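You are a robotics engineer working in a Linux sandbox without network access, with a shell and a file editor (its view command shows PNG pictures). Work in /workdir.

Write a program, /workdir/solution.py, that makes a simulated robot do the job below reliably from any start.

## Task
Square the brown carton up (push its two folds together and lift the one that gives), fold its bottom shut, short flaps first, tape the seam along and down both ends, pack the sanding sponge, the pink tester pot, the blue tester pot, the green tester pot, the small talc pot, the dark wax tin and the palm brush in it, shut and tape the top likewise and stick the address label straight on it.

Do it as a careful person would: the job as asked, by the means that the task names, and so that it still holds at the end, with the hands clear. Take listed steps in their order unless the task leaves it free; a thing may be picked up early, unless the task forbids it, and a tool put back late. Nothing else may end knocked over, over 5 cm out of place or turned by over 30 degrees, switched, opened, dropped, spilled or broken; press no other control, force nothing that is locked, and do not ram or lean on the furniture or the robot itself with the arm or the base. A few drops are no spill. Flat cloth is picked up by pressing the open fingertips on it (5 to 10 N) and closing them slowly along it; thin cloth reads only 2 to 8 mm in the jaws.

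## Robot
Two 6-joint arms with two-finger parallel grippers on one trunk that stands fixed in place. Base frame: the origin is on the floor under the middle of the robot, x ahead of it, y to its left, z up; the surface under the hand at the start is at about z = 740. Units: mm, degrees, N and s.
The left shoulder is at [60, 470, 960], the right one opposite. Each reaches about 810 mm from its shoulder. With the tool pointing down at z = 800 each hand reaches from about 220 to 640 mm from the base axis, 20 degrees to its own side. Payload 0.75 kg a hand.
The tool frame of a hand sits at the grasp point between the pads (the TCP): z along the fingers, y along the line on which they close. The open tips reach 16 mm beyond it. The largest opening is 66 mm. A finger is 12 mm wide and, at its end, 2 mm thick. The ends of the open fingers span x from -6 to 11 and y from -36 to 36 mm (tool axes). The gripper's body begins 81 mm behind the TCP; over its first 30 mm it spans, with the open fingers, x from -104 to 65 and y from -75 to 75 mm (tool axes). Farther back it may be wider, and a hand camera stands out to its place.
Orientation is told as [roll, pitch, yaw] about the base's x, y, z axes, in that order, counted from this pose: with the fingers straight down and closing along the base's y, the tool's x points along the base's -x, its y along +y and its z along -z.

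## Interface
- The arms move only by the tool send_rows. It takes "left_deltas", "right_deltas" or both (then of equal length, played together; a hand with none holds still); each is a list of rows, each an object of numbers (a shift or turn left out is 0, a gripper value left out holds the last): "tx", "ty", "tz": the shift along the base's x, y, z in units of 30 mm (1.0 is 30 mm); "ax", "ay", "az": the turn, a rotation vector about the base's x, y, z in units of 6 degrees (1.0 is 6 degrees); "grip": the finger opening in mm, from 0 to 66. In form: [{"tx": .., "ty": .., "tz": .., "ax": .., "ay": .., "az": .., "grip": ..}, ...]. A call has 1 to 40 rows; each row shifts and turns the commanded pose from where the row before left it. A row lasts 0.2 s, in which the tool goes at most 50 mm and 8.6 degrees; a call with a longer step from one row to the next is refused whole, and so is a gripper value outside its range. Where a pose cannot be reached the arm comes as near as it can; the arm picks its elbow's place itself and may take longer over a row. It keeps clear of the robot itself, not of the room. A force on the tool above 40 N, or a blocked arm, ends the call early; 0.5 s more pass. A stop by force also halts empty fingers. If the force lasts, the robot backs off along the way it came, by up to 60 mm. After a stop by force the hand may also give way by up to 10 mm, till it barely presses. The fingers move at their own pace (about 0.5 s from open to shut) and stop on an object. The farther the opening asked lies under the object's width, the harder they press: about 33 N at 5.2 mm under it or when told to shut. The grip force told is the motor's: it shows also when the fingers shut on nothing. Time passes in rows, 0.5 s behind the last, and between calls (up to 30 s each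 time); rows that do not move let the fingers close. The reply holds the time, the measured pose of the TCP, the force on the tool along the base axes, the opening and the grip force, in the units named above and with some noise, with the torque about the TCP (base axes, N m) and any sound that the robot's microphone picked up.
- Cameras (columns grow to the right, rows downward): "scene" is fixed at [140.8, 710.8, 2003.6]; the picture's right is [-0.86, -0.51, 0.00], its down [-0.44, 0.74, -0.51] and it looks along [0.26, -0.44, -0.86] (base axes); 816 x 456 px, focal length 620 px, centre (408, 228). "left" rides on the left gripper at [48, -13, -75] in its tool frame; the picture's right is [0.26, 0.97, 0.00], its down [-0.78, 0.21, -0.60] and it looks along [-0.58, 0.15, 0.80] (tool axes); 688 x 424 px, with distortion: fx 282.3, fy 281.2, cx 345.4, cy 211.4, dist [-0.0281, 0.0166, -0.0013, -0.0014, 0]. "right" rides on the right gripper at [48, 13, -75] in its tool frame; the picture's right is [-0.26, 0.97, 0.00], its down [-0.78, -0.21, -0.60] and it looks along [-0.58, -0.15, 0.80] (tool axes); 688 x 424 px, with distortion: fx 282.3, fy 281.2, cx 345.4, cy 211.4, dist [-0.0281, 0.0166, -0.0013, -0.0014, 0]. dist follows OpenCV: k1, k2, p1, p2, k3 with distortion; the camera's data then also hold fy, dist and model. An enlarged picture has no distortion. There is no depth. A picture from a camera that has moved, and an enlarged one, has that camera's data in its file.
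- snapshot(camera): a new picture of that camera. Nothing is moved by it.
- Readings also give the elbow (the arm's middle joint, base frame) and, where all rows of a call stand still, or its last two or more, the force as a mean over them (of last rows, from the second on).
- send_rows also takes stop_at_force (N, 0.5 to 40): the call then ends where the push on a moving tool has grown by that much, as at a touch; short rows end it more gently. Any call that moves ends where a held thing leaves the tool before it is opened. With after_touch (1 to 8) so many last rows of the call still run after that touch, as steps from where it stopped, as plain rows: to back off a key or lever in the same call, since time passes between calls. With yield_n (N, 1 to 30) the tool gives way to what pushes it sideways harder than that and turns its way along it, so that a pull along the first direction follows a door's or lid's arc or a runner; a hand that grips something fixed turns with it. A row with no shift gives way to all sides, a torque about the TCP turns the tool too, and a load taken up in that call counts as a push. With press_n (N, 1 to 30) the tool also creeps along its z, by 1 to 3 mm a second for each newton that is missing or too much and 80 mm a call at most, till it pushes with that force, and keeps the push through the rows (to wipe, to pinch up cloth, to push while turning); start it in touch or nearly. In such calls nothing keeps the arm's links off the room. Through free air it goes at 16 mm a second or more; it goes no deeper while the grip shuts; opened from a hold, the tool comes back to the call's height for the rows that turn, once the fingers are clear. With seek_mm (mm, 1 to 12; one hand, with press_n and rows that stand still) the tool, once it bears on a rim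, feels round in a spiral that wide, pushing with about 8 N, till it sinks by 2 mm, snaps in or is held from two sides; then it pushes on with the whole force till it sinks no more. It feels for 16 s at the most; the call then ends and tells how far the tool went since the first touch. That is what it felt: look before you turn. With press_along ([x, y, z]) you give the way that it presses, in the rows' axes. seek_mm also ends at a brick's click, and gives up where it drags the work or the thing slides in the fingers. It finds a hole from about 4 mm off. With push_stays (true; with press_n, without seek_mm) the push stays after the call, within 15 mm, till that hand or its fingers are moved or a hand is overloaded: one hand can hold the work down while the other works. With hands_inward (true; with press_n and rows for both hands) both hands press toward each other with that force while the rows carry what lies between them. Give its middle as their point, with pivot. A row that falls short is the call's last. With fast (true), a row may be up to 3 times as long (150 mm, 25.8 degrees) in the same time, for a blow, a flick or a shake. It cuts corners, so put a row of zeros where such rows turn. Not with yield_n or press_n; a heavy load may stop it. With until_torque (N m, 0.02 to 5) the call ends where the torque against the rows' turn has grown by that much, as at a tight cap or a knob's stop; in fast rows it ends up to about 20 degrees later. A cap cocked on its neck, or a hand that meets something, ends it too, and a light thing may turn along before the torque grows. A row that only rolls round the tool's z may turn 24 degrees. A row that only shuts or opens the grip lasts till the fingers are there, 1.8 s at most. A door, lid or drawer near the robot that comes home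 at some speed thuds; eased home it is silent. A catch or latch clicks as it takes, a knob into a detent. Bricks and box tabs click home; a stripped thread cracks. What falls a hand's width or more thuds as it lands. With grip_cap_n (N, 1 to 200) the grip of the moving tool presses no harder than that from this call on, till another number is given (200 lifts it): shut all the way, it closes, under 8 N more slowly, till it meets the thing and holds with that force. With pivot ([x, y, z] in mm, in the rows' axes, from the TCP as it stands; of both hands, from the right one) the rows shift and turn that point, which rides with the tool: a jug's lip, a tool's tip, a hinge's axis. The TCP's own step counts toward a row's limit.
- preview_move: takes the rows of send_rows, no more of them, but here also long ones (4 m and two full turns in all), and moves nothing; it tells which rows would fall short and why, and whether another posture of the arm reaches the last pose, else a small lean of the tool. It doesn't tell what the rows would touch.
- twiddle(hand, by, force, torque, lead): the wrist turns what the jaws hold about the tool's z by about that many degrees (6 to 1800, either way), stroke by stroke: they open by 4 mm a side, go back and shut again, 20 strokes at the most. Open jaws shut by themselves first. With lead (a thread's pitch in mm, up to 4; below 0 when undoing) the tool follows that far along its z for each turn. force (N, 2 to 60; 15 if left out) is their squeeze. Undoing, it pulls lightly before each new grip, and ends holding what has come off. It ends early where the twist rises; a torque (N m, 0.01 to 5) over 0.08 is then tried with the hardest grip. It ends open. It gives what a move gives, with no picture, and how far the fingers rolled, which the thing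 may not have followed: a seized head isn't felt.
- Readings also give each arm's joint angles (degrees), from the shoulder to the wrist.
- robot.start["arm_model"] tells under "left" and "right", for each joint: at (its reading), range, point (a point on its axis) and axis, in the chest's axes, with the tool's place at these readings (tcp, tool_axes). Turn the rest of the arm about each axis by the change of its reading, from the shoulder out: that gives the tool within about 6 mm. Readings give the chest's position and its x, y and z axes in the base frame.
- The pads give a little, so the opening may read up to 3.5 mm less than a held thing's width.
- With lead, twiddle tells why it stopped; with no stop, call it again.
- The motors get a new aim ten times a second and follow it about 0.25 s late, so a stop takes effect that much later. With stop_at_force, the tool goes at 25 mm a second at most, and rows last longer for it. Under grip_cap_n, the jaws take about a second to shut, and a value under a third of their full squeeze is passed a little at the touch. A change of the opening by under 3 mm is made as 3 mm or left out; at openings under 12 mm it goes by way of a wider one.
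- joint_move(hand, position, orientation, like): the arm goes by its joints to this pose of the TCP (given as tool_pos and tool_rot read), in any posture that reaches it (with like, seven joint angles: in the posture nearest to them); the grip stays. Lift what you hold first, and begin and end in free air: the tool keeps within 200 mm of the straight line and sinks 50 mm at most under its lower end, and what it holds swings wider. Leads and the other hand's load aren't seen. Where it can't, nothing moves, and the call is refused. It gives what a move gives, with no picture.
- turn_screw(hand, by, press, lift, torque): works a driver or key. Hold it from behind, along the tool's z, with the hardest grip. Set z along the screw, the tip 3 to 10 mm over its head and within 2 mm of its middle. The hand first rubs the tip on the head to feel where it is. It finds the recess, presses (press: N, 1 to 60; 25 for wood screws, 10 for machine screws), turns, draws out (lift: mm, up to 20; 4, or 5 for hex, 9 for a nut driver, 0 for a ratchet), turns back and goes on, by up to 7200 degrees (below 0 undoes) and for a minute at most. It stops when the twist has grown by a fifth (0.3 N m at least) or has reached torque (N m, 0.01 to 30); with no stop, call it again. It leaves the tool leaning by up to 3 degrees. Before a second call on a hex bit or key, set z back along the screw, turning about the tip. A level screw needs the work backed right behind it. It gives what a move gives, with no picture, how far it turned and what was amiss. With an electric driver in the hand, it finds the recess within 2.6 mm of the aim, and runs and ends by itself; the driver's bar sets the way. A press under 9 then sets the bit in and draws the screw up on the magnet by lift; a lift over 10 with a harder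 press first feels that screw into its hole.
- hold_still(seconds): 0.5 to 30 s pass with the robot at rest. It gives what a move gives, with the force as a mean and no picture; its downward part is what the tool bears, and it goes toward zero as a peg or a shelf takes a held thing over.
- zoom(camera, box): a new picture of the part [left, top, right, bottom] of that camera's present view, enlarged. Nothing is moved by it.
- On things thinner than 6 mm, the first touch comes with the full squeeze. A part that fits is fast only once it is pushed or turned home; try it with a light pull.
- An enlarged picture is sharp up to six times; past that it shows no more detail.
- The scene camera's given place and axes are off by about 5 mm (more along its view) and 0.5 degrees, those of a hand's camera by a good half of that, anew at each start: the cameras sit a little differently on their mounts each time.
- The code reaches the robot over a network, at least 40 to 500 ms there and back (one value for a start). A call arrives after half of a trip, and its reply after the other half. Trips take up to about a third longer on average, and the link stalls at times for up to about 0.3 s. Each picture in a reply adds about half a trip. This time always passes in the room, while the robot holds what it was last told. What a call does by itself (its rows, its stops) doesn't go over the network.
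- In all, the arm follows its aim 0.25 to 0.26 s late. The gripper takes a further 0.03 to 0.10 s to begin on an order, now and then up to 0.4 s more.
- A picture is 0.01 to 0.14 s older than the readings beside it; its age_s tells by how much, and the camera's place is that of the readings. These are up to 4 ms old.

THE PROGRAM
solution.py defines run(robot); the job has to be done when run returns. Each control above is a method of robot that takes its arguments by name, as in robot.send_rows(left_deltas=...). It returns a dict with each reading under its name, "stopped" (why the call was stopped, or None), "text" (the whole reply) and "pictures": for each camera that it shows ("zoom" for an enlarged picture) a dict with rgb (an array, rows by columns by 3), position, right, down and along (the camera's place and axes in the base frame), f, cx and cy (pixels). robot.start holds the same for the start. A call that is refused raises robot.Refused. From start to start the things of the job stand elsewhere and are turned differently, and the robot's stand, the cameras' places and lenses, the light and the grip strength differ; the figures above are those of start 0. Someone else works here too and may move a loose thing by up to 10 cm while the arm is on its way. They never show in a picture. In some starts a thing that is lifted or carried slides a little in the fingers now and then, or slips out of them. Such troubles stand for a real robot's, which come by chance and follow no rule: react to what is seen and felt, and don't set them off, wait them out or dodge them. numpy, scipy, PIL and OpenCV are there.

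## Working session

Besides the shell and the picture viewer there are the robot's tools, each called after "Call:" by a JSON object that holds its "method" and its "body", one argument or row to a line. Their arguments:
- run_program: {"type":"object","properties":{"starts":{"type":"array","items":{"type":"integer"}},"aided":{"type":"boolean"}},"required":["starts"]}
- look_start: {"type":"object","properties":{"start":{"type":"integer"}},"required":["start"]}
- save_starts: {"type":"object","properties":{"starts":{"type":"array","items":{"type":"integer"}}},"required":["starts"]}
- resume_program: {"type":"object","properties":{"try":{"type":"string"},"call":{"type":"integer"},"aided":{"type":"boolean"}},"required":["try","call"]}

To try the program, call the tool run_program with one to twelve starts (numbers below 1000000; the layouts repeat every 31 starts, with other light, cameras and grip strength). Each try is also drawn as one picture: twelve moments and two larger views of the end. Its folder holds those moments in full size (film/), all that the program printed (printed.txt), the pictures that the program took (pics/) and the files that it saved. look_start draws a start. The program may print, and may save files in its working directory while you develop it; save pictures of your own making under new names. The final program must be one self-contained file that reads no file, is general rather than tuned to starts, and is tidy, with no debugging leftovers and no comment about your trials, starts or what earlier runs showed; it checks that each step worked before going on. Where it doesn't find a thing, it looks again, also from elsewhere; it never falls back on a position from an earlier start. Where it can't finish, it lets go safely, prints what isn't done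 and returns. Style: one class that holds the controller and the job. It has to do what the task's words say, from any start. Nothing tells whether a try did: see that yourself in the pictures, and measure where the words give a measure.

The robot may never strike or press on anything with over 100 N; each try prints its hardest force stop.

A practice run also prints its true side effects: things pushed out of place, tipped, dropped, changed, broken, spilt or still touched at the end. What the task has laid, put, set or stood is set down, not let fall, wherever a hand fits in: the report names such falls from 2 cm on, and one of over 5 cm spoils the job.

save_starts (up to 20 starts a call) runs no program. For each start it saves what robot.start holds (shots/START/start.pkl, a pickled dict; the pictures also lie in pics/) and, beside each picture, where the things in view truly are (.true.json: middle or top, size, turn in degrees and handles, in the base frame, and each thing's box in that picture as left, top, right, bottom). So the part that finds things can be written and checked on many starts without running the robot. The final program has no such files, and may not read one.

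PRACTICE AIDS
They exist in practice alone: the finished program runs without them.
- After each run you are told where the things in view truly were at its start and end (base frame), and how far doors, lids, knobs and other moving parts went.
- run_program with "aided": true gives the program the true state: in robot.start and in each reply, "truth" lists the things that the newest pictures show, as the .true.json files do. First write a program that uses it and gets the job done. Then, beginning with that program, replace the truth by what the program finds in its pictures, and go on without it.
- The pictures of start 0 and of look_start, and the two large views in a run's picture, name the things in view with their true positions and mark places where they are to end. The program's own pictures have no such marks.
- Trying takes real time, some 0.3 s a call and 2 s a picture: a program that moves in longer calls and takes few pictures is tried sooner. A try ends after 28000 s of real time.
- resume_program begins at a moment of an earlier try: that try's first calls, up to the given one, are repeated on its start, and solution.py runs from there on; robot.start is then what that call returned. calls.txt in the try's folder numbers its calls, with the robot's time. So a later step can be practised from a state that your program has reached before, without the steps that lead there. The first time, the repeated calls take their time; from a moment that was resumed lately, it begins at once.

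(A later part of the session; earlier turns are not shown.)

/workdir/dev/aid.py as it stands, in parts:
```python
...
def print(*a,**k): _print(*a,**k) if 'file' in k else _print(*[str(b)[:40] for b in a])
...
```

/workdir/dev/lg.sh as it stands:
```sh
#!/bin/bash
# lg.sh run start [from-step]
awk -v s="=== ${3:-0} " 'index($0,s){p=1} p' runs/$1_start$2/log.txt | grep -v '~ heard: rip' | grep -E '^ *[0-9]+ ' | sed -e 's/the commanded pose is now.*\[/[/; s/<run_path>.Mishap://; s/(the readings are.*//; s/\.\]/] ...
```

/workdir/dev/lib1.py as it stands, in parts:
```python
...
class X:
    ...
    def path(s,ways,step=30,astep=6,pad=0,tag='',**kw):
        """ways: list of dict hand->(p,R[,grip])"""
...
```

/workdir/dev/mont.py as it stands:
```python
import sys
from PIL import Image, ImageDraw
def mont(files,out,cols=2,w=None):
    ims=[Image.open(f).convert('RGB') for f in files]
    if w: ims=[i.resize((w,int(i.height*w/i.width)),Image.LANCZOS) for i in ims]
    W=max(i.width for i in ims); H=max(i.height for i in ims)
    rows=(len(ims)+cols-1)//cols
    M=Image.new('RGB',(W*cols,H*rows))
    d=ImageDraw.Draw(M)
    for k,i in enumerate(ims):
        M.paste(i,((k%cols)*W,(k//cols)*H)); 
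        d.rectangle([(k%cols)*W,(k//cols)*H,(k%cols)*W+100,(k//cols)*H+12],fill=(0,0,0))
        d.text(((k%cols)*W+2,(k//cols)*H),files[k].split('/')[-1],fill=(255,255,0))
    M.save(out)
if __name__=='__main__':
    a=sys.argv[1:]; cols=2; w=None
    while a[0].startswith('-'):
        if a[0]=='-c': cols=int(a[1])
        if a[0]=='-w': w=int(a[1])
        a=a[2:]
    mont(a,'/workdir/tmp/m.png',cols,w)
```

```bash
cd /workdir; for s in 1 8 18 12 17; do echo "--- $s"; dev/lg.sh 085 $s 4 | grep -E 'gun|roller|taped|tape seen|!!|snap|taping' | cut -c1-150; done
```

```text
--- 1
 319 taping spot 388 -48 -30 35.94
 368 --- gun: call 173
 378 tape gun [569 -430] 1 sc 0.44 err [6 -0] 0.0
 387 gun r [396 -399 746] err [4 1 2] F [-5 -2 9] gap 21.8
 399 gauged roller [164 8 -42] err [2 1 -2] g21.8 TRUE 164,-38 lean 10/10 box [-1 -3] p72
 405 press roller [134 -0 -57] err [-2 -0 -5] g21.8 TRUE 135,-52 lean 4/4 box [-1 -3] p73
 412 above roller [110 0 27] err [1 0 0] g21.8 TRUE 110,31 lean 4/4 box [-1 -3] p74
 415 landed roller [103 -0 9] err [-3 -3 -3] g21.8 TRUE 103,13 lean 4/4 box [-1 -3] p75
 418 50 roller [52 -1 7] err [2 -6 -5] g21.8 TRUE 52,11 lean 11/11 box [-1 -3] p76
 436 -95 roller [-98 -3 7] err [-3 -6 -6] g21.8 TRUE -101,11 lean 50/49 box [-1 -4] p77
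 438 -115 roller [-118 -4 6] err [-3 -8 -6] g21.8 TRUE -121,10 lean 53/52 box [-1 -4] p78
 440 -130 roller [-142 -7 -15] err [-12 -11 -28] g21.8 TRUE -147,-13 lean 49/49 box [-1 -4] p79
 442 past roller [-158 -9 -18] err [-13 -13 -30] g21.8 TRUE -164,-16 lean 50/50 box [-1 -4] p80
 447 ready roller [-145 1 -13] err [-2 1 -1] g21.8 TRUE -151,-13 lean 60/60 box [-1 -4] p81
 448 push roller [-131 -0 -18] err [4 -0 -6] g21.8 TRUE -138,-18 lean 60/60 box [-1 -4] p82
 450 below roller [-131 1 -19] err [0 1 -7] g21.8 TRUE -139,-20 lean 59/60 box [-1 -4] p83
 452 -34 roller [-131 1 -39] err [0 1 -5] g21.8 TRUE -138,-39 lean 57/58 box [-1 -4] p84
 455 down roller [-131 2 -60] err [1 2 -8] g21.8 TRUE -138,-60 lean 53/54 box [-1 -4] p85
 455 ~ heard: snap
 464 off roller [-171 -1 38] err [-1 -1 -7] g21.8 TRUE -181,39 lean 24/26 box [-1 -4] p86
 490 taped True ['rip', 'rip', 'rip', 'rip', 'rip', 'rip', 'rip', 'rip', 'rip', 'rip', 'rip', 'snap']
 496 tape seen [0.2 0.2 nan]
--- 8
 355 taping spot 373 5 -27 19.17
 411 --- gun: call 179
 421 tape gun [554 -271] 2 sc 0.28 err [4 1] 2.0
 432 gun r [376 -242 745] err [-1 2 1] F [-2 -3 8] gap 21.8
 443 gauged roller [165 15 -48] err [2 1 0] g21.8 TRUE 165,-44 lean 10/10 box [-1 -3] p67
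 452 press roller [125 2 -60] err [-0 2 -8] g22.0 TRUE 133,-58 lean 7/4 box [-1 -3] p68
 461 above roller [102 -0 27] err [-1 -0 -0] g21.8 TRUE 103,30 lean 4/4 box [-1 -3] p69
 464 landed roller [97 2 9] err [-4 -1 -3] g21.8 TRUE 98,11 lean 5/4 box [-1 -3] p70
 468 50 roller [52 0 9] err [2 -4 -4] g21.8 TRUE 54,11 lean 12/11 box [-1 -3] p71
 486 -95 roller [-104 -3 6] err [-9 -7 -7] g21.8 TRUE -106,10 lean 48/47 box [-0 -3] p72
 489 -115 roller [-125 -3 5] err [-10 -7 -8] g21.8 TRUE -142,-6 lean 48/51 box [-0 -3] p73
 491 -130 roller [-146 -5 -14] err [-16 -9 -26] g21.8 TRUE -149,-11 lean 49/49 box [-0 -3] p74
 493 past roller [-163 -4 -14] err [-17 -8 -27] g21.8 TRUE -166,-12 lean 50/50 box [-0 -3] p75
 498 ready roller [-144 -0 -9] err [-1 -0 2] g21.8 TRUE -146,-8 lean 60/60 box [-0 -3] p76
 500 push roller [-130 3 -18] err [5 3 -6] g22.0 TRUE -138,-21 lean 58/60 box [-0 -3] p77
 502 below roller [-129 2 -19] err [2 2 -7] g22.0 TRUE -137,-24 lean 58/60 box [-0 -3] p78
 504 -34 roller [-126 3 -40] err [5 3 -7] g22.0 TRUE -137,-48 lean 55/58 box [-0 -3] p79
 509 down roller [-122 3 -56] err [2 3 -5] g22.7 TRUE -138,-65 lean 49/54 box [-0 -3] p80
 509 ~ heard: snap
 519 off roller [-169 0 42] err [2 0 -3] g22.7 TRUE -187,41 lean 20/26 box [-0 -3] p81
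 547 taped True ['rip', 'rip', 'rip', 'rip', 'rip', 'rip', 'rip', 'rip', 'rip', 'rip', 'rip', 'rip', 'snap']
 555 tape seen [0.2 nan nan]
--- 18
 298 taping spot 388 -48 -30 35.94
 347 --- gun: call 160
 355 tape gun [564 -373] 1 sc 0.29 err [4 0] 1.0
 362 gun r [390 -343 746] err [3 1 2] F [-6 -4 12] gap 21.8
 373 gauged roller [162 18 -44] err [-0 -0 1] g21.8 TRUE 157,-40 lean 9/10 box [1 -5] p60
 381 press roller [125 -1 -58] err [1 -1 -6] g22.6 TRUE 133,-55 lean 8/5 box [2 -5] p61
 387 above roller [102 0 27] err [-0 0 0] g21.8 TRUE 99,29 lean 3/4 box [2 -5] p62
 390 landed roller [99 1 10] err [-2 -2 -3] g21.8 TRUE 94,12 lean 3/4 box [2 -5] p63
 393 50 roller [54 1 8] err [4 -4 -4] g21.8 TRUE 50,11 lean 10/11 box [2 -5] p64
 410 -95 roller [-100 -4 2] err [-5 -8 -11] g22.2 TRUE -100,10 lean 50/48 box [2 -6] p65
 412 -115 roller [-126 -4 -1] err [-11 -8 -13] g22.2 TRUE -126,8 lean 53/51 box [2 -6] p66
 414 -130 roller [-145 -7 -18] err [-15 -11 -30] g21.8 TRUE -153,-16 lean 48/49 box [2 -6] p67
 416 past roller [-160 -7 -18] err [-15 -11 -31] g21.8 TRUE -168,-17 lean 49/50 box [2 -6] p68
 419 ready roller [-144 -1 -11] err [-0 -1 1] g21.8 TRUE -152,-11 lean 59/60 box [2 -6] p69
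 421 push roller [-129 2 -15] err [7 2 -3] g21.8 TRUE -138,-15 lean 59/61 box [2 -6] p70
 422 below roller [-128 2 -16] err [2 2 -4] g21.8 TRUE -139,-19 lean 58/60 box [2 -6] p71
 424 -34 roller [-127 2 -36] err [3 2 -2] g21.8 TRUE -137,-38 lean 56/58 box [2 -6] p72
 429 down roller [-119 2 -57] err [1 2 -5] g22.6 TRUE -138,-64 lean 48/54 box [2 -6] p73
 429 ~ heard: snap
 438 off roller [-169 1 42] err [2 1 -3] g22.2 TRUE -185,42 lean 22/26 box [2 -6] p74
 462 taped True ['rip', 'rip', 'rip', 'rip', 'rip', 'rip', 'rip', 'rip', 'rip', 'rip', 'rip', 'rip', 'snap']
 468 tape seen [0.2 0.2 nan]
--- 12
 279 taping spot 372 -3 -28 26.8
 327 --- gun: call 155
 336 tape gun [605 -270] 2 sc 0.27 err [5 1] 2.0
 343 gun r [431 -243 744] err [3 1 0] F [-3 -4 4] gap 21.8
 354 gauged roller [162 32 -46] err [0 -2 -5] g21.8 TRUE 160,-42 lean 10/10 box [-1 -5] p60
 360 press roller [116 1 -60] err [-6 1 -8] g23.5 TRUE 135,-56 lean 11/4 box [-1 -5] p61
 367 above roller [103 -0 26] err [1 -0 -1] g21.8 TRUE 99,28 lean 3/4 box [-1 -5] p62
 370 landed roller [103 2 8] err [3 -0 -4] g21.8 TRUE 100,12 lean 4/4 box [-1 -5] p63
 373 50 roller [61 4 7] err [11 -1 -5] g21.8 TRUE 60,12 lean 11/11 box [-1 -5] p64
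 390 -95 roller [-100 0 -8] err [-5 -3 -21] g23.4 TRUE -88,11 lean 55/47 box [-1 -7] p65
 392 -115 roller [-121 -0 -9] err [-6 -4 -21] g23.4 TRUE -110,10 lean 58/50 box [-1 -7] p66
 394 -130 roller [-131 -1 -9] err [-1 -5 -21] g23.4 TRUE -120,10 lean 59/52 box [-1 -7] p67
 396 past roller [-159 -1 -24] err [-14 -5 -36] g22.3 TRUE -167,-24 lean 49/50 box [-1 -7] p68
 400 ready roller [-143 -3 -9] err [1 -3 3] g22.3 TRUE -153,-9 lean 58/60 box [-1 -7] p69
 401 push roller [-126 1 -3] err [9 1 9] g22.3 TRUE -138,-5 lean 57/60 box [-1 -7] p70
 403 below roller [-124 2 -1] err [1 2 11] g22.5 TRUE -139,-6 lean 56/60 box [-1 -7] p71
 404 -34 roller [-120 2 -24] err [6 2 10] g23.0 TRUE -139,-33 lean 52/58 box [-1 -7] p72
 409 down roller [-115 2 -55] err [1 2 9] g23.5 TRUE -137,-64 lean 47/53 box [-1 -7] p73
 409 ~ heard: snap
 416 !! limit right [89.3 40.8 17 -35.4 90.5 6.2] ['persist', 'seal', 'tape', 'move']
 416 !! short right row 9 (row 9: the arm is stretched; short by 5.0 mm and 0.0 degrees) ['persist', 'seal', 'tape', 'move']
 418 off roller [-169 -2 46] err [0 0 0] g22.4 TRUE -183,48 lean 22/26 box [-1 -7] p74
 444 taped True ['rip', 'rip', 'rip', 'rip', 'rip', 'rip', 'rip', 'rip', 'rip', 'snap']
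 451 tape seen [0.2 nan nan]
--- 17
 369 taping spot 387 -25 -30 31.21
 440 --- gun: call 190
 454 tape gun [546 -327] 1 sc 0.37 err [-0 -2] 2.0
 464 gun r [371 -294 746] err [1 1 2] F [-3 -3 8] gap 21.8
 475 gauged roller [163 5 -45] err [2 -0 -0] g21.8 TRUE 163,-42 lean 9/10 box [0 -2] p76
 482 press roller [130 1 -60] err [-0 1 -8] g21.9 TRUE 134,-58 lean 5/4 box [-0 -2] p77
 490 above roller [106 0 28] err [0 0 1] g21.8 TRUE 109,29 lean 4/4 box [-0 -2] p78
 493 landed roller [101 1 10] err [-3 -1 -3] g21.8 TRUE 103,12 lean 4/4 box [-0 -2] p79
 497 50 roller [54 1 9] err [4 -4 -4] g21.8 TRUE 56,11 lean 11/11 box [-0 -2] p80
 516 -95 roller [-99 -2 5] err [-4 -5 -8] g21.8 TRUE -100,9 lean 48/48 box [0 -4] p81
 519 -115 roller [-123 -3 3] err [-8 -7 -9] g21.8 TRUE -123,8 lean 52/51 box [0 -4] p82
 521 -130 roller [-143 -6 -14] err [-13 -9 -27] g21.8 TRUE -145,-10 lean 49/49 box [0 -4] p83
 524 past roller [-162 -7 -17] err [-16 -11 -29] g21.8 TRUE -162,-12 lean 50/49 box [0 -4] p84
 528 ready roller [-144 -1 -11] err [-1 -1 0] g21.8 TRUE -146,-7 lean 60/60 box [0 -4] p85
 531 push roller [-134 3 -18] err [2 3 -6] g21.8 TRUE -138,-17 lean 59/60 box [0 -4] p86
 531 below roller [-134 3 -18] err [2 3 -6] g21.8 TRUE -138,-17 lean 59/60 box [0 -4] p87
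 534 -34 roller [-133 4 -38] err [2 4 -4] g21.8 TRUE -138,-37 lean 57/58 box [0 -4] p88
 538 down roller [-127 4 -57] err [1 4 -6] g22.3 TRUE -137,-60 lean 50/54 box [0 -4] p89
 538 ~ heard: snap
 549 off roller [-169 1 41] err [1 1 -4] g22.3 TRUE -182,42 lean 22/26 box [0 -4] p90
 573 !! short right row 3 (row 3: the arm would meet the robot's body; short by 7.0 mm and 0.0 degrees) ['seal', 'return_gun', 'shift', 'move']
 575 !! short right row 1 (row 1: the arm would meet the robot's body; short by 19.0 mm and 0.0 degrees) ['seal', 'return_gun', 'shift', 'move']
 576 !! short right row 1 (row 1: the arm would meet the robot's body; short by 30.0 mm and 0.0 degrees) ['seal', 'return_gun', 'shift', 'move']
 577 !! short right row 1 (row 1: the arm would meet the robot's body; short by 35.0 mm and 1.0 degrees) ['seal', 'return_gun', 'shift', 'move']
 578 !! short right row 1 (row 1: the arm would meet the robot's body; short by 42.0 mm and 1.0 degrees) ['seal', 'return_gun', 'shift', 'move']
 579 !! short right row 1 (row 1: the arm would meet the robot's body; short by 43.0 mm and 1.0 degrees) ['seal', 'return_gun', 'shift', 'move']
 580 !! LET GO <run_path>.Blocked: an arm cannot get there ['seal', 'return_gun', 'shift', 'move', 'follow']
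 582 !! short right row 1 (row 1: the arm would meet the robot's body; short by 12.0 mm and 1.0 degrees) ['let_go', 'let_go', '<lambda>', 'move']
 583 !! short right row 1 (row 1: the arm would meet the robot's body; short by 27.0 mm and 1.0 degrees) ['let_go', 'let_go', '<lambda>', 'move']
 584 !! short right row 1 (row 1: the arm would meet the robot's body; short by 45.0 mm and 1.0 degrees) ['let_go', 'let_go', '<lambda>', 'move']
 585 !! short right row 1 (row 1: the arm would meet the robot's body; short by 44.0 mm and 1.0 degrees) ['let_go', 'let_go', '<lambda>', 'move']
 586 !! short right row 1 (row 1: the arm would meet the robot's body; short by 45.0 mm and 1.0 degrees) ['let_go', 'let_go', '<lambda>', 'move']
 614 --- gun: call 285
 624 tape gun [551 -327] -1 sc 0.36 err [0 -3] 1.0
 633 gun r [377 -290 746] err [2 2 2] F [-2 0 7] gap 21.8
 644 gauged roller [164 7 -46] err [2 -1 -1] g21.8 TRUE 167,-43 lean 10/10 box [-1 -1] p105
 653 press roller [129 0 -61] err [2 0 -9] g21.9 TRUE 135,-58 lean 6/5 box [-1 -1] p106
 660 above roller [103 1 26] err [-1 1 -1] g21.9 TRUE 107,28 lean 4/4 box [-1 -1] p107
 664 landed roller [101 1 9] err [-1 -2 -3] g21.8 TRUE 105,11 lean 5/4 box [-1 -1] p108
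 667 50 roller [53 1 8] err [3 -4 -4] g21.8 TRUE 56,11 lean 11/11 box [-1 -1] p109
 686 -95 roller [-99 -3 6] err [-4 -6 -7] g21.9 TRUE -99,10 lean 49/49 box [-1 1] p110
 689 -115 roller [-121 -2 5] err [-6 -6 -8] g21.9 TRUE -121,10 lean 52/51 box [-1 1] p111
 691 -130 roller [-144 -5 -14] err [-14 -9 -27] g21.8 TRUE -145,-12 lean 49/49 box [-1 1] p112
 694 past roller [-162 -6 -17] err [-16 -10 -29] g21.8 TRUE -163,-14 lean 49/50 box [-1 1] p113
 698 ready roller [-146 0 -10] err [-3 0 2] g21.8 TRUE -150,-9 lean 59/60 box [-1 1] p114
 701 push roller [-133 5 -18] err [2 5 -6] g21.8 TRUE -137,-17 lean 59/60 box [-1 1] p115
 701 below roller [-133 5 -18] err [2 5 -6] g21.8 TRUE -137,-17 lean 59/60 box [-1 1] p116
 704 -34 roller [-133 4 -40] err [3 4 -6] g21.8 TRUE -137,-39 lean 57/58 box [-1 1] p117
 709 down roller [-130 4 -58] err [1 4 -6] g22.1 TRUE -138,-59 lean 51/54 box [-1 1] p118
 709 ~ heard: snap
 719 off roller [-169 3 40] err [1 3 -5] g22.1 TRUE -180,42 lean 23/26 box [-1 1] p119
 748 taped True ['rip', 'rip', 'rip', 'rip', 'rip', 'rip', 'rip', 'rip', 'rip', 'rip', 'rip', 'rip', 'snap']
 756 tape seen [0.2 0.1 nan]
```

```bash
cd /workdir; awk '$1>=126 && $1<=145' runs/085_start2/trace.txt | cut -c1-220; echo; awk '$2>=560 && $2<=590' runs/085_start17/trace.txt | cut -c1-200; cat dev/V.py; cat dev/at.py
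```

```text
129 301 approach/swing:1000 n18 | l [347 211 1068] e[0 -1 -1] F[-6 2 -4] g40 | r [361 -132 1071] e[-4 -2 2] F[7 4 3] g40 
133 305 seal/tuck_short_fla:1522 n7 | l [349 184 996] e[0 -2 2] F[0 1 3] g40 | r [358 -106 995] e[-5 -2 0] F[-7 -5 -1] g40 
134 306 tuck_short_fla/settle:920 n1 | l [347 184 994] e[-1 -1 -1] F[0 -2 2] g40 | r [364 -103 996] e[0 2 1] F[-6 -5 -2] g40 
135 307 tuck_short_fla/settle:920 n1 | r [365 -104 995] e[1 1 1] F[-4 -2 -0] g40 
136 313 seal/tuck_short_fla:1524 n30 | l [358 104 930] e[7 -27 52] F[3 -0 6] g40 | r [370 -21 937] e[10 29 59] F[4 4 7] g39 stopped in row 28 (left hand): the force on the tool passed 
137 317 seal/tuck_short_fla:1524 n17 | l [358 119 910] e[7 -12 33] F[-5 7 20] g40 | r [367 -32 936] e[6 19 59] F[-8 -12 28] g40 
139 348 seal/tuck_short_fla:1528 n19 | l [351 126 1062] e[-0 -3 10] F[-1 -0 -6] g40 | r [361 -46 1062] e[0 2 10] F[1 1 -5] g40 
140 354 tour/swing:1000 n25 | l [319 174 1077] e[1 -2 11] F[1 1 4] g66 | r [417 -220 1076] e[1 1 10] F[3 0 3] g66 
144 357 tour/swing:1000 n2 | l [319 174 1076] e[1 -1 10] F[1 1 2] g66 | r [417 -220 1076] e[1 1 9] F[1 -0 3] g66 

251 564 return_gun/swing:1000 n34 | r [370 -325 899] e[0 1 5] F[-0 0 1] g22 
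252 566 seal/return_gun:1694 n5 | r [373 -294 784] e[3 2 5] F[-4 -5 2] g22 
253 567 return_gun/settle:920 n1 | r [371 -295 780] e[1 1 1] F[1 1 0] g22 
254 570 seal/return_gun:1696 n9 | r [371 -293 749] e[1 2 3] F[-4 -2 5] g22 
255 571 seal/return_gun:1698 n3 | r [371 -293 747] e[1 3 1] F[-1 -1 4] g22 
256 573 return_gun/grip:942 n3 | r [370 -293 746] e[1 2 0] F[-2 -3 5] g46 
257 575 seal/return_gun:1700 n3 | r [357 -295 765] e[2 0 -6] F[3 4 -9] g46 
258 576 seal/return_gun:1701 n6 | r [357 -294 767] e[10  1 -123] F[3 3 -8] g46 
259 577 seal/return_gun:1701 n5 | r [357 -294 767] e[10  1 -123] F[3 4 -9] g46 
260 578 seal/return_gun:1701 n4 | r [357 -295 767] e[10  1 -122] F[4 3 -8] g46 
261 579 seal/return_gun:1701 n3 | r [357 -295 769] e[10  -0 -121] F[4 5 -9] g46 
262 580 seal/return_gun:1701 n3 | r [357 -295 769] e[ 9  -0 -121] F[4 3 -8] g46 
264 582 <lambda>/grip:942 n3 | l [420 138 1031] e[0 -0 0] F[4 -3 0] g24 | r [357 -296 769] e[-0 -0 -0] F[1 3 -8] g66 
265 583 let_go/<lambda>:2121 n5 | l [419 142 1039] e[0 -26 -26] F[8 -5 0] g24 | r [357 -296 769] e[29 -0 -34] F[3 2 -8] g66 
266 584 let_go/<lambda>:2121 n3 | l [417 157 1047] e[-2 -10 -18] F[1 -2 -5] g24 | r [356 -296 769] e[29 -0 -34] F[2 3 -7] g66 
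267 585 let_go/<lambda>:2121 n1 | l [418 167 1066] e[-0 -0 1] F[3 -1 -2] g24 | r [356 -296 769] e[29 -0 -34] F[2 2 -7] g66 
268 586 let_go/<lambda>:2121 n1 | l [418 168 1067] e[-0 1 2] F[2 -1 -2] g24 | r [356 -296 769] e[29 -0 -34] F[3 2 -6] g66 
269 588 let_go/<lambda>:2121 n1 | l [418 168 1067] e[-0 0 2] F[-3 2 0] g24 | r [356 -296 769] e[29 -0 -34] F[2 2 -6] g66 
import glob,pickle,sys,json,time
exec(''.join(open(f).read() for f in sorted(glob.glob('src/[a-l]_*.py'))))
np.set_printoptions(precision=2,suppress=True,linewidth=200)
def draw(s,reach=3,scale=1):
    im=s.view.rgb.clip(0,255).astype(np.uint8).copy(); p=outline(s.view,s.solids)
    if len(p):
        for q in outline_pixels(s,p): cv2.circle(im,tuple(int(round(a)) for a in q),1,(255,0,0),-1)
        p,seen=find_edges(s,reach)
        if len(p):
            q=outline_pixels(s,p); q=q+p[:,3:]*(seen-(q*p[:,3:]).sum(1))[:,None]
            for a in q: cv2.circle(im,tuple(int(round(b)) for b in a),1,(0,255,0),-1)
    return im
def mont(ims,c=4,w=460,fn='tmp/m.png'):
    h=int(w*ims[0].shape[0]/ims[0].shape[1]); ims=[cv2.resize(i,(w,h),interpolation=cv2.INTER_AREA) for i in ims]
    while len(ims)%c: ims.append(ims[0]*0)
    cv2.imwrite(fn,np.vstack([np.hstack(ims[i:i+c]) for i in range(0,len(ims),c)])[...,::-1])
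def truth(s):
    T={}
    for f in glob.glob(f'shots/{s}/pics/*.true.json'):
        for t in json.load(open(f))['things']: T[t['name']]=t
    return T
def flat_truth(T):
    i=T['brown carton inside']; u,v=level_axes(i['yaw']); c=np.array(i['top'])+49.5*v+85*u; return np.array([c[0],c[1],i['yaw']])
import os; os.path.exists('tmp/m.png') and os.remove('tmp/m.png')
def load(run,S):
    d=pickle.load(open(glob.glob(f'runs/{run}_start{S}/d.pkl')[0],'rb'))
    for k in('shots','more'): d[k]=[Shot(c,View(v[0].astype(np.float32),*v[1:]),a) for c,v,a in d[k]]
    d['views']=[corrected(s,d['errors'][s.camera]) for s in d['shots']+d['more']]
    return d
def blotted(d):
    return [v if s.camera=='scene' else corrected(s._replace(view=blot_fingers(s.view,*forward(s.camera,s.angles),66)),d['errors'][s.camera]) for s,v in zip(d['shots']+d['more'],d['views'])]
exec(open('dev/aid.py').read().split('import base64')[0].split('np.set_print')[0]+'cs=cos_sin\n'+'def truebox'+open('dev/aid.py').read().split('def truebox')[1].split('import base64')[0])
def loadv(f):
    d=pickle.load(open(f,'rb')); d['views']=[View(cv2.imdecode(np.frombuffer(v[0],np.uint8),1)[...,::-1].astype(np.float32),*v[1:]) for v in d['views']]
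    if 'got' in d: d['got']=Carton(*d['got']); d['guesses']=[Carton(*g) for g in d['guesses']]
    return d
"""at.py [-c n] [-w px] run_start:p[,p..] ... : montage of the pictures with these log numbers"""
import sys,os,glob; sys.path.insert(0,'dev'); from mont import mont
a=sys.argv[1:]; c=3; w=600
while a[0][0]=='-':
    if a[0]=='-c': c=int(a[1])
    else: w=int(a[1])
    a=a[2:]
F=[]
for k in a:
    r,ts=k.split(':'); L=[f for f in sorted(glob.glob('runs/'+r.replace('_','_start')+'/pics/*.png')) if '/000_' not in f]
    F+=[L[int(t)-1] for t in ts.split(',')]
mont(F,'tmp/m.png',c,w)
```

```bash
cd /workdir; cat src/c_vision.py | sed -n 1,240p
```

```text
# ---- Seeing: things are unions of convex solids whose outline is fitted to the edges of a tint in pictures ----

View = namedtuple("View", "rgb eye frame f centre")
Shot = namedtuple("Shot", "camera view angles")
Sight = namedtuple("Sight", "view solids tint")
Carton = namedtuple("Carton", "rim yaw skew folds")
CUBE = np.array([(x, y, z) for x in (-1, 1) for y in (-1, 1) for z in (-1, 1)], float)
RING = np.array([heading(degrees) for degrees in range(0, 360, 15)])
FINGER = np.array([(x, y, 2) for x in (-7, 7) for y in (-1, 5)] + [(x, y, z) for x, z in ((-18, -85), (20, -45)) for y in (0, 45)], float)
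PLAN_STEP = 2.0
CARD_COLOUR = np.array([1.22, 1.0, 0.72])


def view_of(picture):
    rgb, f, cx, cy = (picture[key] for key in ("rgb", "f", "cx", "cy"))
    if np.any(picture.get("dist", 0)):
        lens = [np.array([[f, 0, cx], [0, fy, cy], [0, 0, 1.0]]) for fy in (picture["fy"], f)]
        rgb = cv2.undistort(rgb, lens[0], np.array(picture["dist"], float), None, lens[1])
    frame = axes(np.array(picture["along"], float), np.array(picture["right"], float))
    return View(cv2.GaussianBlur(rgb.astype(np.float32), (0, 0), 0.7), np.array(picture["position"], float), frame, f, np.array([cx, cy]) - 0.5)


def project(view, points):
    local = (points - view.eye) @ view.frame
    return view.centre + view.f * local[..., :2] / np.maximum(local[..., 2:], 5.0)


def on_plane(view, pixels, z):
    """Where the rays through pixels meet a level plane."""
    rays = np.concatenate([(pixels - view.centre) / view.f, np.ones_like(pixels[..., :1])], axis=-1) @ view.frame.T
    return view.eye + rays * (z - view.eye[2]) / np.minimum(rays[..., 2:], -1e-3)


def sample(image, pixels):
    x, y = (np.atleast_2d(pixels[..., k]).astype(np.float32) for k in (0, 1))
    return cv2.remap(image, x, y, cv2.INTER_LINEAR, borderMode=cv2.BORDER_CONSTANT).reshape(pixels.shape[:-1] + image.shape[2:])


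def brownness(rgb):
    return (rgb[..., 0] - rgb[..., 2]) / (rgb.sum(axis=-1) + 40)


def cuboid(centre, *half_edges):
    return centre + CUBE @ np.array(half_edges)


def cylinder(foot, radius, height):
    return np.vstack([foot + RING * radius, foot + RING * radius + height * EZ])


def hulls(view, solids):
    """For each solid before the camera: the numbers of the corners on its outline, and their pixels."""
    found, first = [], 0
    for solid in solids:
        if ((solid - view.eye) @ view.frame[:, 2]).min() > 20:
            pixels = project(view, solid)
            order = cv2.convexHull(pixels.astype(np.float32), returnPoints=False)[:, 0]
            found.append((first + order, pixels[order]))
        first += len(solid)
    return found


def silhouette(view, solids):
    mask = np.zeros(view.rgb.shape[:2], np.uint8)
    for _, pixels in hulls(view, solids):
        cv2.fillConvexPoly(mask, np.round(pixels * 4).astype(np.int32), 1, shift=2)
    return mask


def outline(view, solids):
    """Points on the solids' outline: two corners, the share of the way between them, and the outward normal in the picture."""
    parts = [np.zeros((0, 7))]
    for numbers, pixels in hulls(view, solids):
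        ends = np.roll(pixels, -1, axis=0)
        lengths = np.linalg.norm(ends - pixels, axis=1) + 1e-6
        passed = np.concatenate([[0], np.cumsum(lengths)])
        along = np.linspace(0, passed[-1], int(np.clip(passed[-1] / 7, 40, 400)), endpoint=False)
        edge = np.searchsorted(passed, along, side="right") - 1
        normals = ((ends - pixels) / lengths[:, None])[edge] @ np.array([[0, -1.0], [1.0, 0]])
        share = (along - passed[edge]) / lengths[edge]
        parts.append(np.column_stack([numbers[edge], np.roll(numbers, -1)[edge], share, normals,
                                      pixels[edge] + (ends - pixels)[edge] * share[:, None]]))
    points = np.vstack(parts)
    if not len(points):
        return points[:, :5]
    return points[sample(1 - silhouette(view, solids), points[:, 5:] + 2.5 * points[:, 3:5]) > 0, :5]


def outline_pixels(sight, points):
    corners, share = np.vstack(sight.solids), points[:, 2:3]
    ends = corners[points[:, :2].astype(int)]
    depths = np.maximum((ends - sight.view.eye) @ sight.view.frame[:, 2], 5.0)
    share = share * depths[:, :1] / (share * depths[:, :1] + (1 - share) * depths[:, 1:])
    return project(sight.view, ends[:, 0] * (1 - share) + ends[:, 1] * share)


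def find_edges(sight, reach):
    """The outline's points near which the tint falls off outward, and how far along its normal each such edge lies."""
    view, solids, tint = sight
    points = outline(view, solids)
    if not len(points):
        return points, np.zeros(0)
    scale = view.f / norm(np.vstack(solids).mean(axis=0) - view.eye)
    span = int(max(3, reach * scale))
    steps = np.arange(-span - 3, span + 4)
    pixels, normals = outline_pixels(sight, points), points[:, 3:]
    colours = sample(view.rgb, pixels[:, None] + steps[:, None] * normals[:, None])
    tints, light = tint(colours), colours.sum(axis=-1)
    fall = (tints[:, :-6] + tints[:, 1:-5] + tints[:, 2:-4] - tints[:, 4:-2] - tints[:, 5:-1] - tints[:, 6:]) / 3
    fair = (tints[:, :-6] > 0.11) & (light[:, 6:] > 0.4 * light[:, :-6])
    best = np.argmax(fall * fair * (1 - 0.4 * np.abs(steps[3:-3]) / span), axis=1)
    rows, best = np.arange(len(points)), np.clip(best, 1, 2 * span - 1)
    before, peak, after = (fall[rows, best + k] for k in (-1, 0, 1))
    good = fair[rows, best] & (peak > 0.07) & (peak >= np.maximum(before, after))
    out = best - span + 0.5 * (after - before) / np.maximum(2 * peak - before - after, 1e-6)
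    return points[good], (np.sum(pixels * normals, axis=1) + out)[good]


def fit(stage, guess, spread, reaches=(30, 20, 12, 6, 3, 3)):
    """The values for which the sights of stage(values) fit their pictures best, and the share of each outline that then fits."""
    guess, spread = np.array(guess, float), np.array(spread, float)
    moved = np.zeros(len(guess))

    def misses(by, edges):
        return [np.sum(outline_pixels(sight, points) * points[:, 3:], axis=1) - seen
                for sight, (points, seen) in zip(stage(guess + by * spread), edges)]

    for reach in reaches:
        edges = [find_edges(sight, reach) for sight in stage(guess + moved * spread)]
        miss = np.concatenate(misses(moved, edges))
        slopes = np.column_stack([np.concatenate(misses(moved + 0.02 * k, edges)) - miss for k in np.eye(len(guess))]) / 0.02
        change = np.zeros(len(guess))
        for width in np.geomspace(max(reach, 2), max(reach / 6, 1), 6):
            weights = 0.5 / (1 + ((miss + slopes @ change) / width) ** 2) ** 2 / max(1, width / 2) ** 2
            change = -np.linalg.solve((slopes.T * weights) @ slopes + np.eye(len(guess)), (slopes.T * weights) @ miss + moved)
        moved += change
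    values = guess + moved * spread
    shares = [np.sum(np.abs(miss) < 2) / max(len(outline(sight.view, sight.solids)), 1)
              for miss, sight in zip(misses(moved, edges), stage(values))]
    return values, np.array(shares)


def carton_solids(centre, frame, skew=90.0, folds=(0.0,) * 8):
    """The carton's walls and flaps; folds are those of the short and then the long flaps, at its lower end and then its upper."""
    u, v, w = frame.T
    slant = u * cos_sin(skew)[0] + v * cos_sin(skew)[1]
    square = np.cross(slant, w)
    walls = [(side * HALF_LENGTH * u, side * square, HALF_WIDTH * slant, HALF_HEIGHT - 3.5) for side in (-1, 1)]
    walls += [(side * HALF_WIDTH * slant, side * v, HALF_LENGTH * u, HALF_HEIGHT) for side in (-1, 1)]
    solids = [cuboid(centre + middle + 1.8 * out, along, 1.8 * out, HALF_HEIGHT * w) for middle, out, along, _ in walls]
    for end, own in ((-w, folds[:4]), (w, folds[4:])):
        for (middle, out, along, height), fold in zip(walls, own):
            c, s = cos_sin(fold)
            reach, face = (end * c - out * s) * FLAP / 2, (out * c + end * s) * 1.8
            solids.append(cuboid(centre + middle + height * end + reach + face, along - 2 * unit(along), face, reach))
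    return solids


def solids_of(carton):
    rim, yaw, skew, folds = carton
    u, v = level_axes(yaw)
    if rim[2] == LYING:
        return carton_solids(rim + (4.5 + HALF_WIDTH * cos_sin(skew)[1]) * EZ, np.column_stack([u, EZ, -v]), skew)
    return carton_solids(rim - HALF_HEIGHT * EZ, about_z(yaw), skew, [0 if rim[2] == INVERTED else 90] * 4 + list(folds))


def seek(sights, evidence, height, radius, step):
    """The level shift of the solids at which they best cover what the evidence speaks for, and its score (up to 1)."""
    grid = np.arange(-radius, radius + 1, step)
    shifts = np.array([(x, y, 0.0) for x in grid for y in grid])
    total, weight = np.zeros(len(shifts)), np.full(len(shifts), 0.3)
    for view, solids, _ in sights:
        mask = silhouette(view, solids)
        if mask.sum() < 30:
            continue
        width = 2 * int(np.clip(np.sqrt(mask.sum()) / 6, 2, 30)) + 1
        image = np.dstack([evidence(view.rgb), np.ones(mask.shape)]).astype(np.float32)
        for region, sign in ((mask, 1), (cv2.dilate(mask, np.ones((width, width), np.uint8)) - mask, -1)):
            pixels = np.argwhere(region)[:, ::-1]
            points = on_plane(view, pixels[np.random.default_rng(0).integers(len(pixels), size=200)], height) if len(pixels) else None
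            if points is not None:
                seen = sample(image, project(view, points + shifts[:, None])).mean(axis=1)
                total += sign * seen[:, 0]
                weight += seen[:, 1] * (sign > 0)
    scores = total / weight
    return shifts[np.argmax(scores)], scores.max()


def looks_brown(rgb):
    return np.clip((brownness(rgb) - 0.09) / 0.07, 0, 1)


def colour_gains(views, solids):
    """The gains that give the card, which lies about where the solids are, its true colour in these views."""
    card = np.vstack([view.rgb[(silhouette(view, solids) > 0) & (brownness(view.rgb) > 0.06)] for view in views])
    return CARD_COLOUR / np.median(card / np.maximum(card[:, 1:2], 1), axis=0) if len(card) > 5000 else np.ones(3)


def balanced(view, gains):
    return view._replace(rgb=view.rgb * gains.astype(np.float32))


def blotted(view, solids):
    return view._replace(rgb=view.rgb * (1 - silhouette(view, solids))[..., None])


def corrected(shot, errors):
    """A shot's view from where its camera truly was; errors are the camera's shift and turn, then those of the arm's joints."""
    view = shot.view
    if shot.camera == "scene":
        return view._replace(eye=view.eye + errors[:3], frame=turn(errors[3:]) @ view.frame)
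    (tip, tool), (true_tip, true_tool) = (forward(shot.camera, shot.angles + by) for by in (0, errors[6:]))
    return view._replace(eye=true_tip + true_tool @ (tool.T @ (view.eye - tip) + errors[:3]),
                         frame=true_tool @ turn(errors[3:6]) @ tool.T @ view.frame)


def blot_fingers(view, tip, tool, gap):
    """Blacks out a hand's own fingers in its view."""
    return blotted(view, [tip + (FINGER + [0, gap / 2, 0]) * [1, side, 1] @ tool.T for side in (-1, 1)])


def ground_plan(views, middle, half, z):
    """The points of a level square at a height and what the views show there, in units of the table's colour."""
    grid = np.arange(-half, half + 1, PLAN_STEP)
    points = at_height(middle, z) + grid[:, None, None] * EX + grid[:, None] * EY
    layers = [np.full(points.shape, np.nan)]
    for view in views:
        layer = sample(view.rgb, project(view, points))
        seen = cv2.erode((layer.sum(axis=-1) > 30).astype(np.uint8), np.ones((3, 3), np.uint8)) > 0
        grey = layer[seen & (np.abs(brownness(layer)) < 0.08)]
        if len(grey) > 1000:
            layers.append(np.where(seen[..., None], layer / np.median(grey, axis=0), np.nan))
    layers = np.sort(layers, axis=0)
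    count = np.isfinite(layers).sum(axis=0, keepdims=True)
    middles = [np.take_along_axis(layers, np.maximum(k, 0), axis=0)[0] for k in ((count - 1) // 2, count // 2)]
    return points, np.nan_to_num((middles[0] + middles[1]) / 2, nan=1.0).astype(np.float32)
```

```bash
cd /workdir; ls runs/085_start2/film; cat runs/085_start2/printed.txt | tail -20; python3 - <<'E'
import sys; sys.path.insert(0,'dev')
from mont import mont
import glob
F=sorted(glob.glob('runs/085_start2/film/*.png')); print(F)
mont(F[6:12],'tmp/m.png',3,620)
E
```

```text
00_0s.png
01_25s.png
02_49s.png
03_77s.png
04_107s.png
05_132s.png
06_165s.png
07_201s.png
08_240s.png
09_286s.png
10_362s.png
11_426s.png
Trouble: the carton is not to be seen
Trouble: the carton is not to be seen
['runs/085_start2/film/00_0s.png', 'runs/085_start2/film/01_25s.png', 'runs/085_start2/film/02_49s.png', 'runs/085_start2/film/03_77s.png', 'runs/085_start2/film/04_107s.png', 'runs/085_start2/film/05_132s.png', 'runs/085_start2/film/06_165s.png', 'runs/085_start2/film/07_201s.png', 'runs/085_start2/film/08_240s.png', 'runs/085_start2/film/09_286s.png', 'runs/085_start2/film/10_362s.png', 'runs/085_start2/film/11_426s.png']
```

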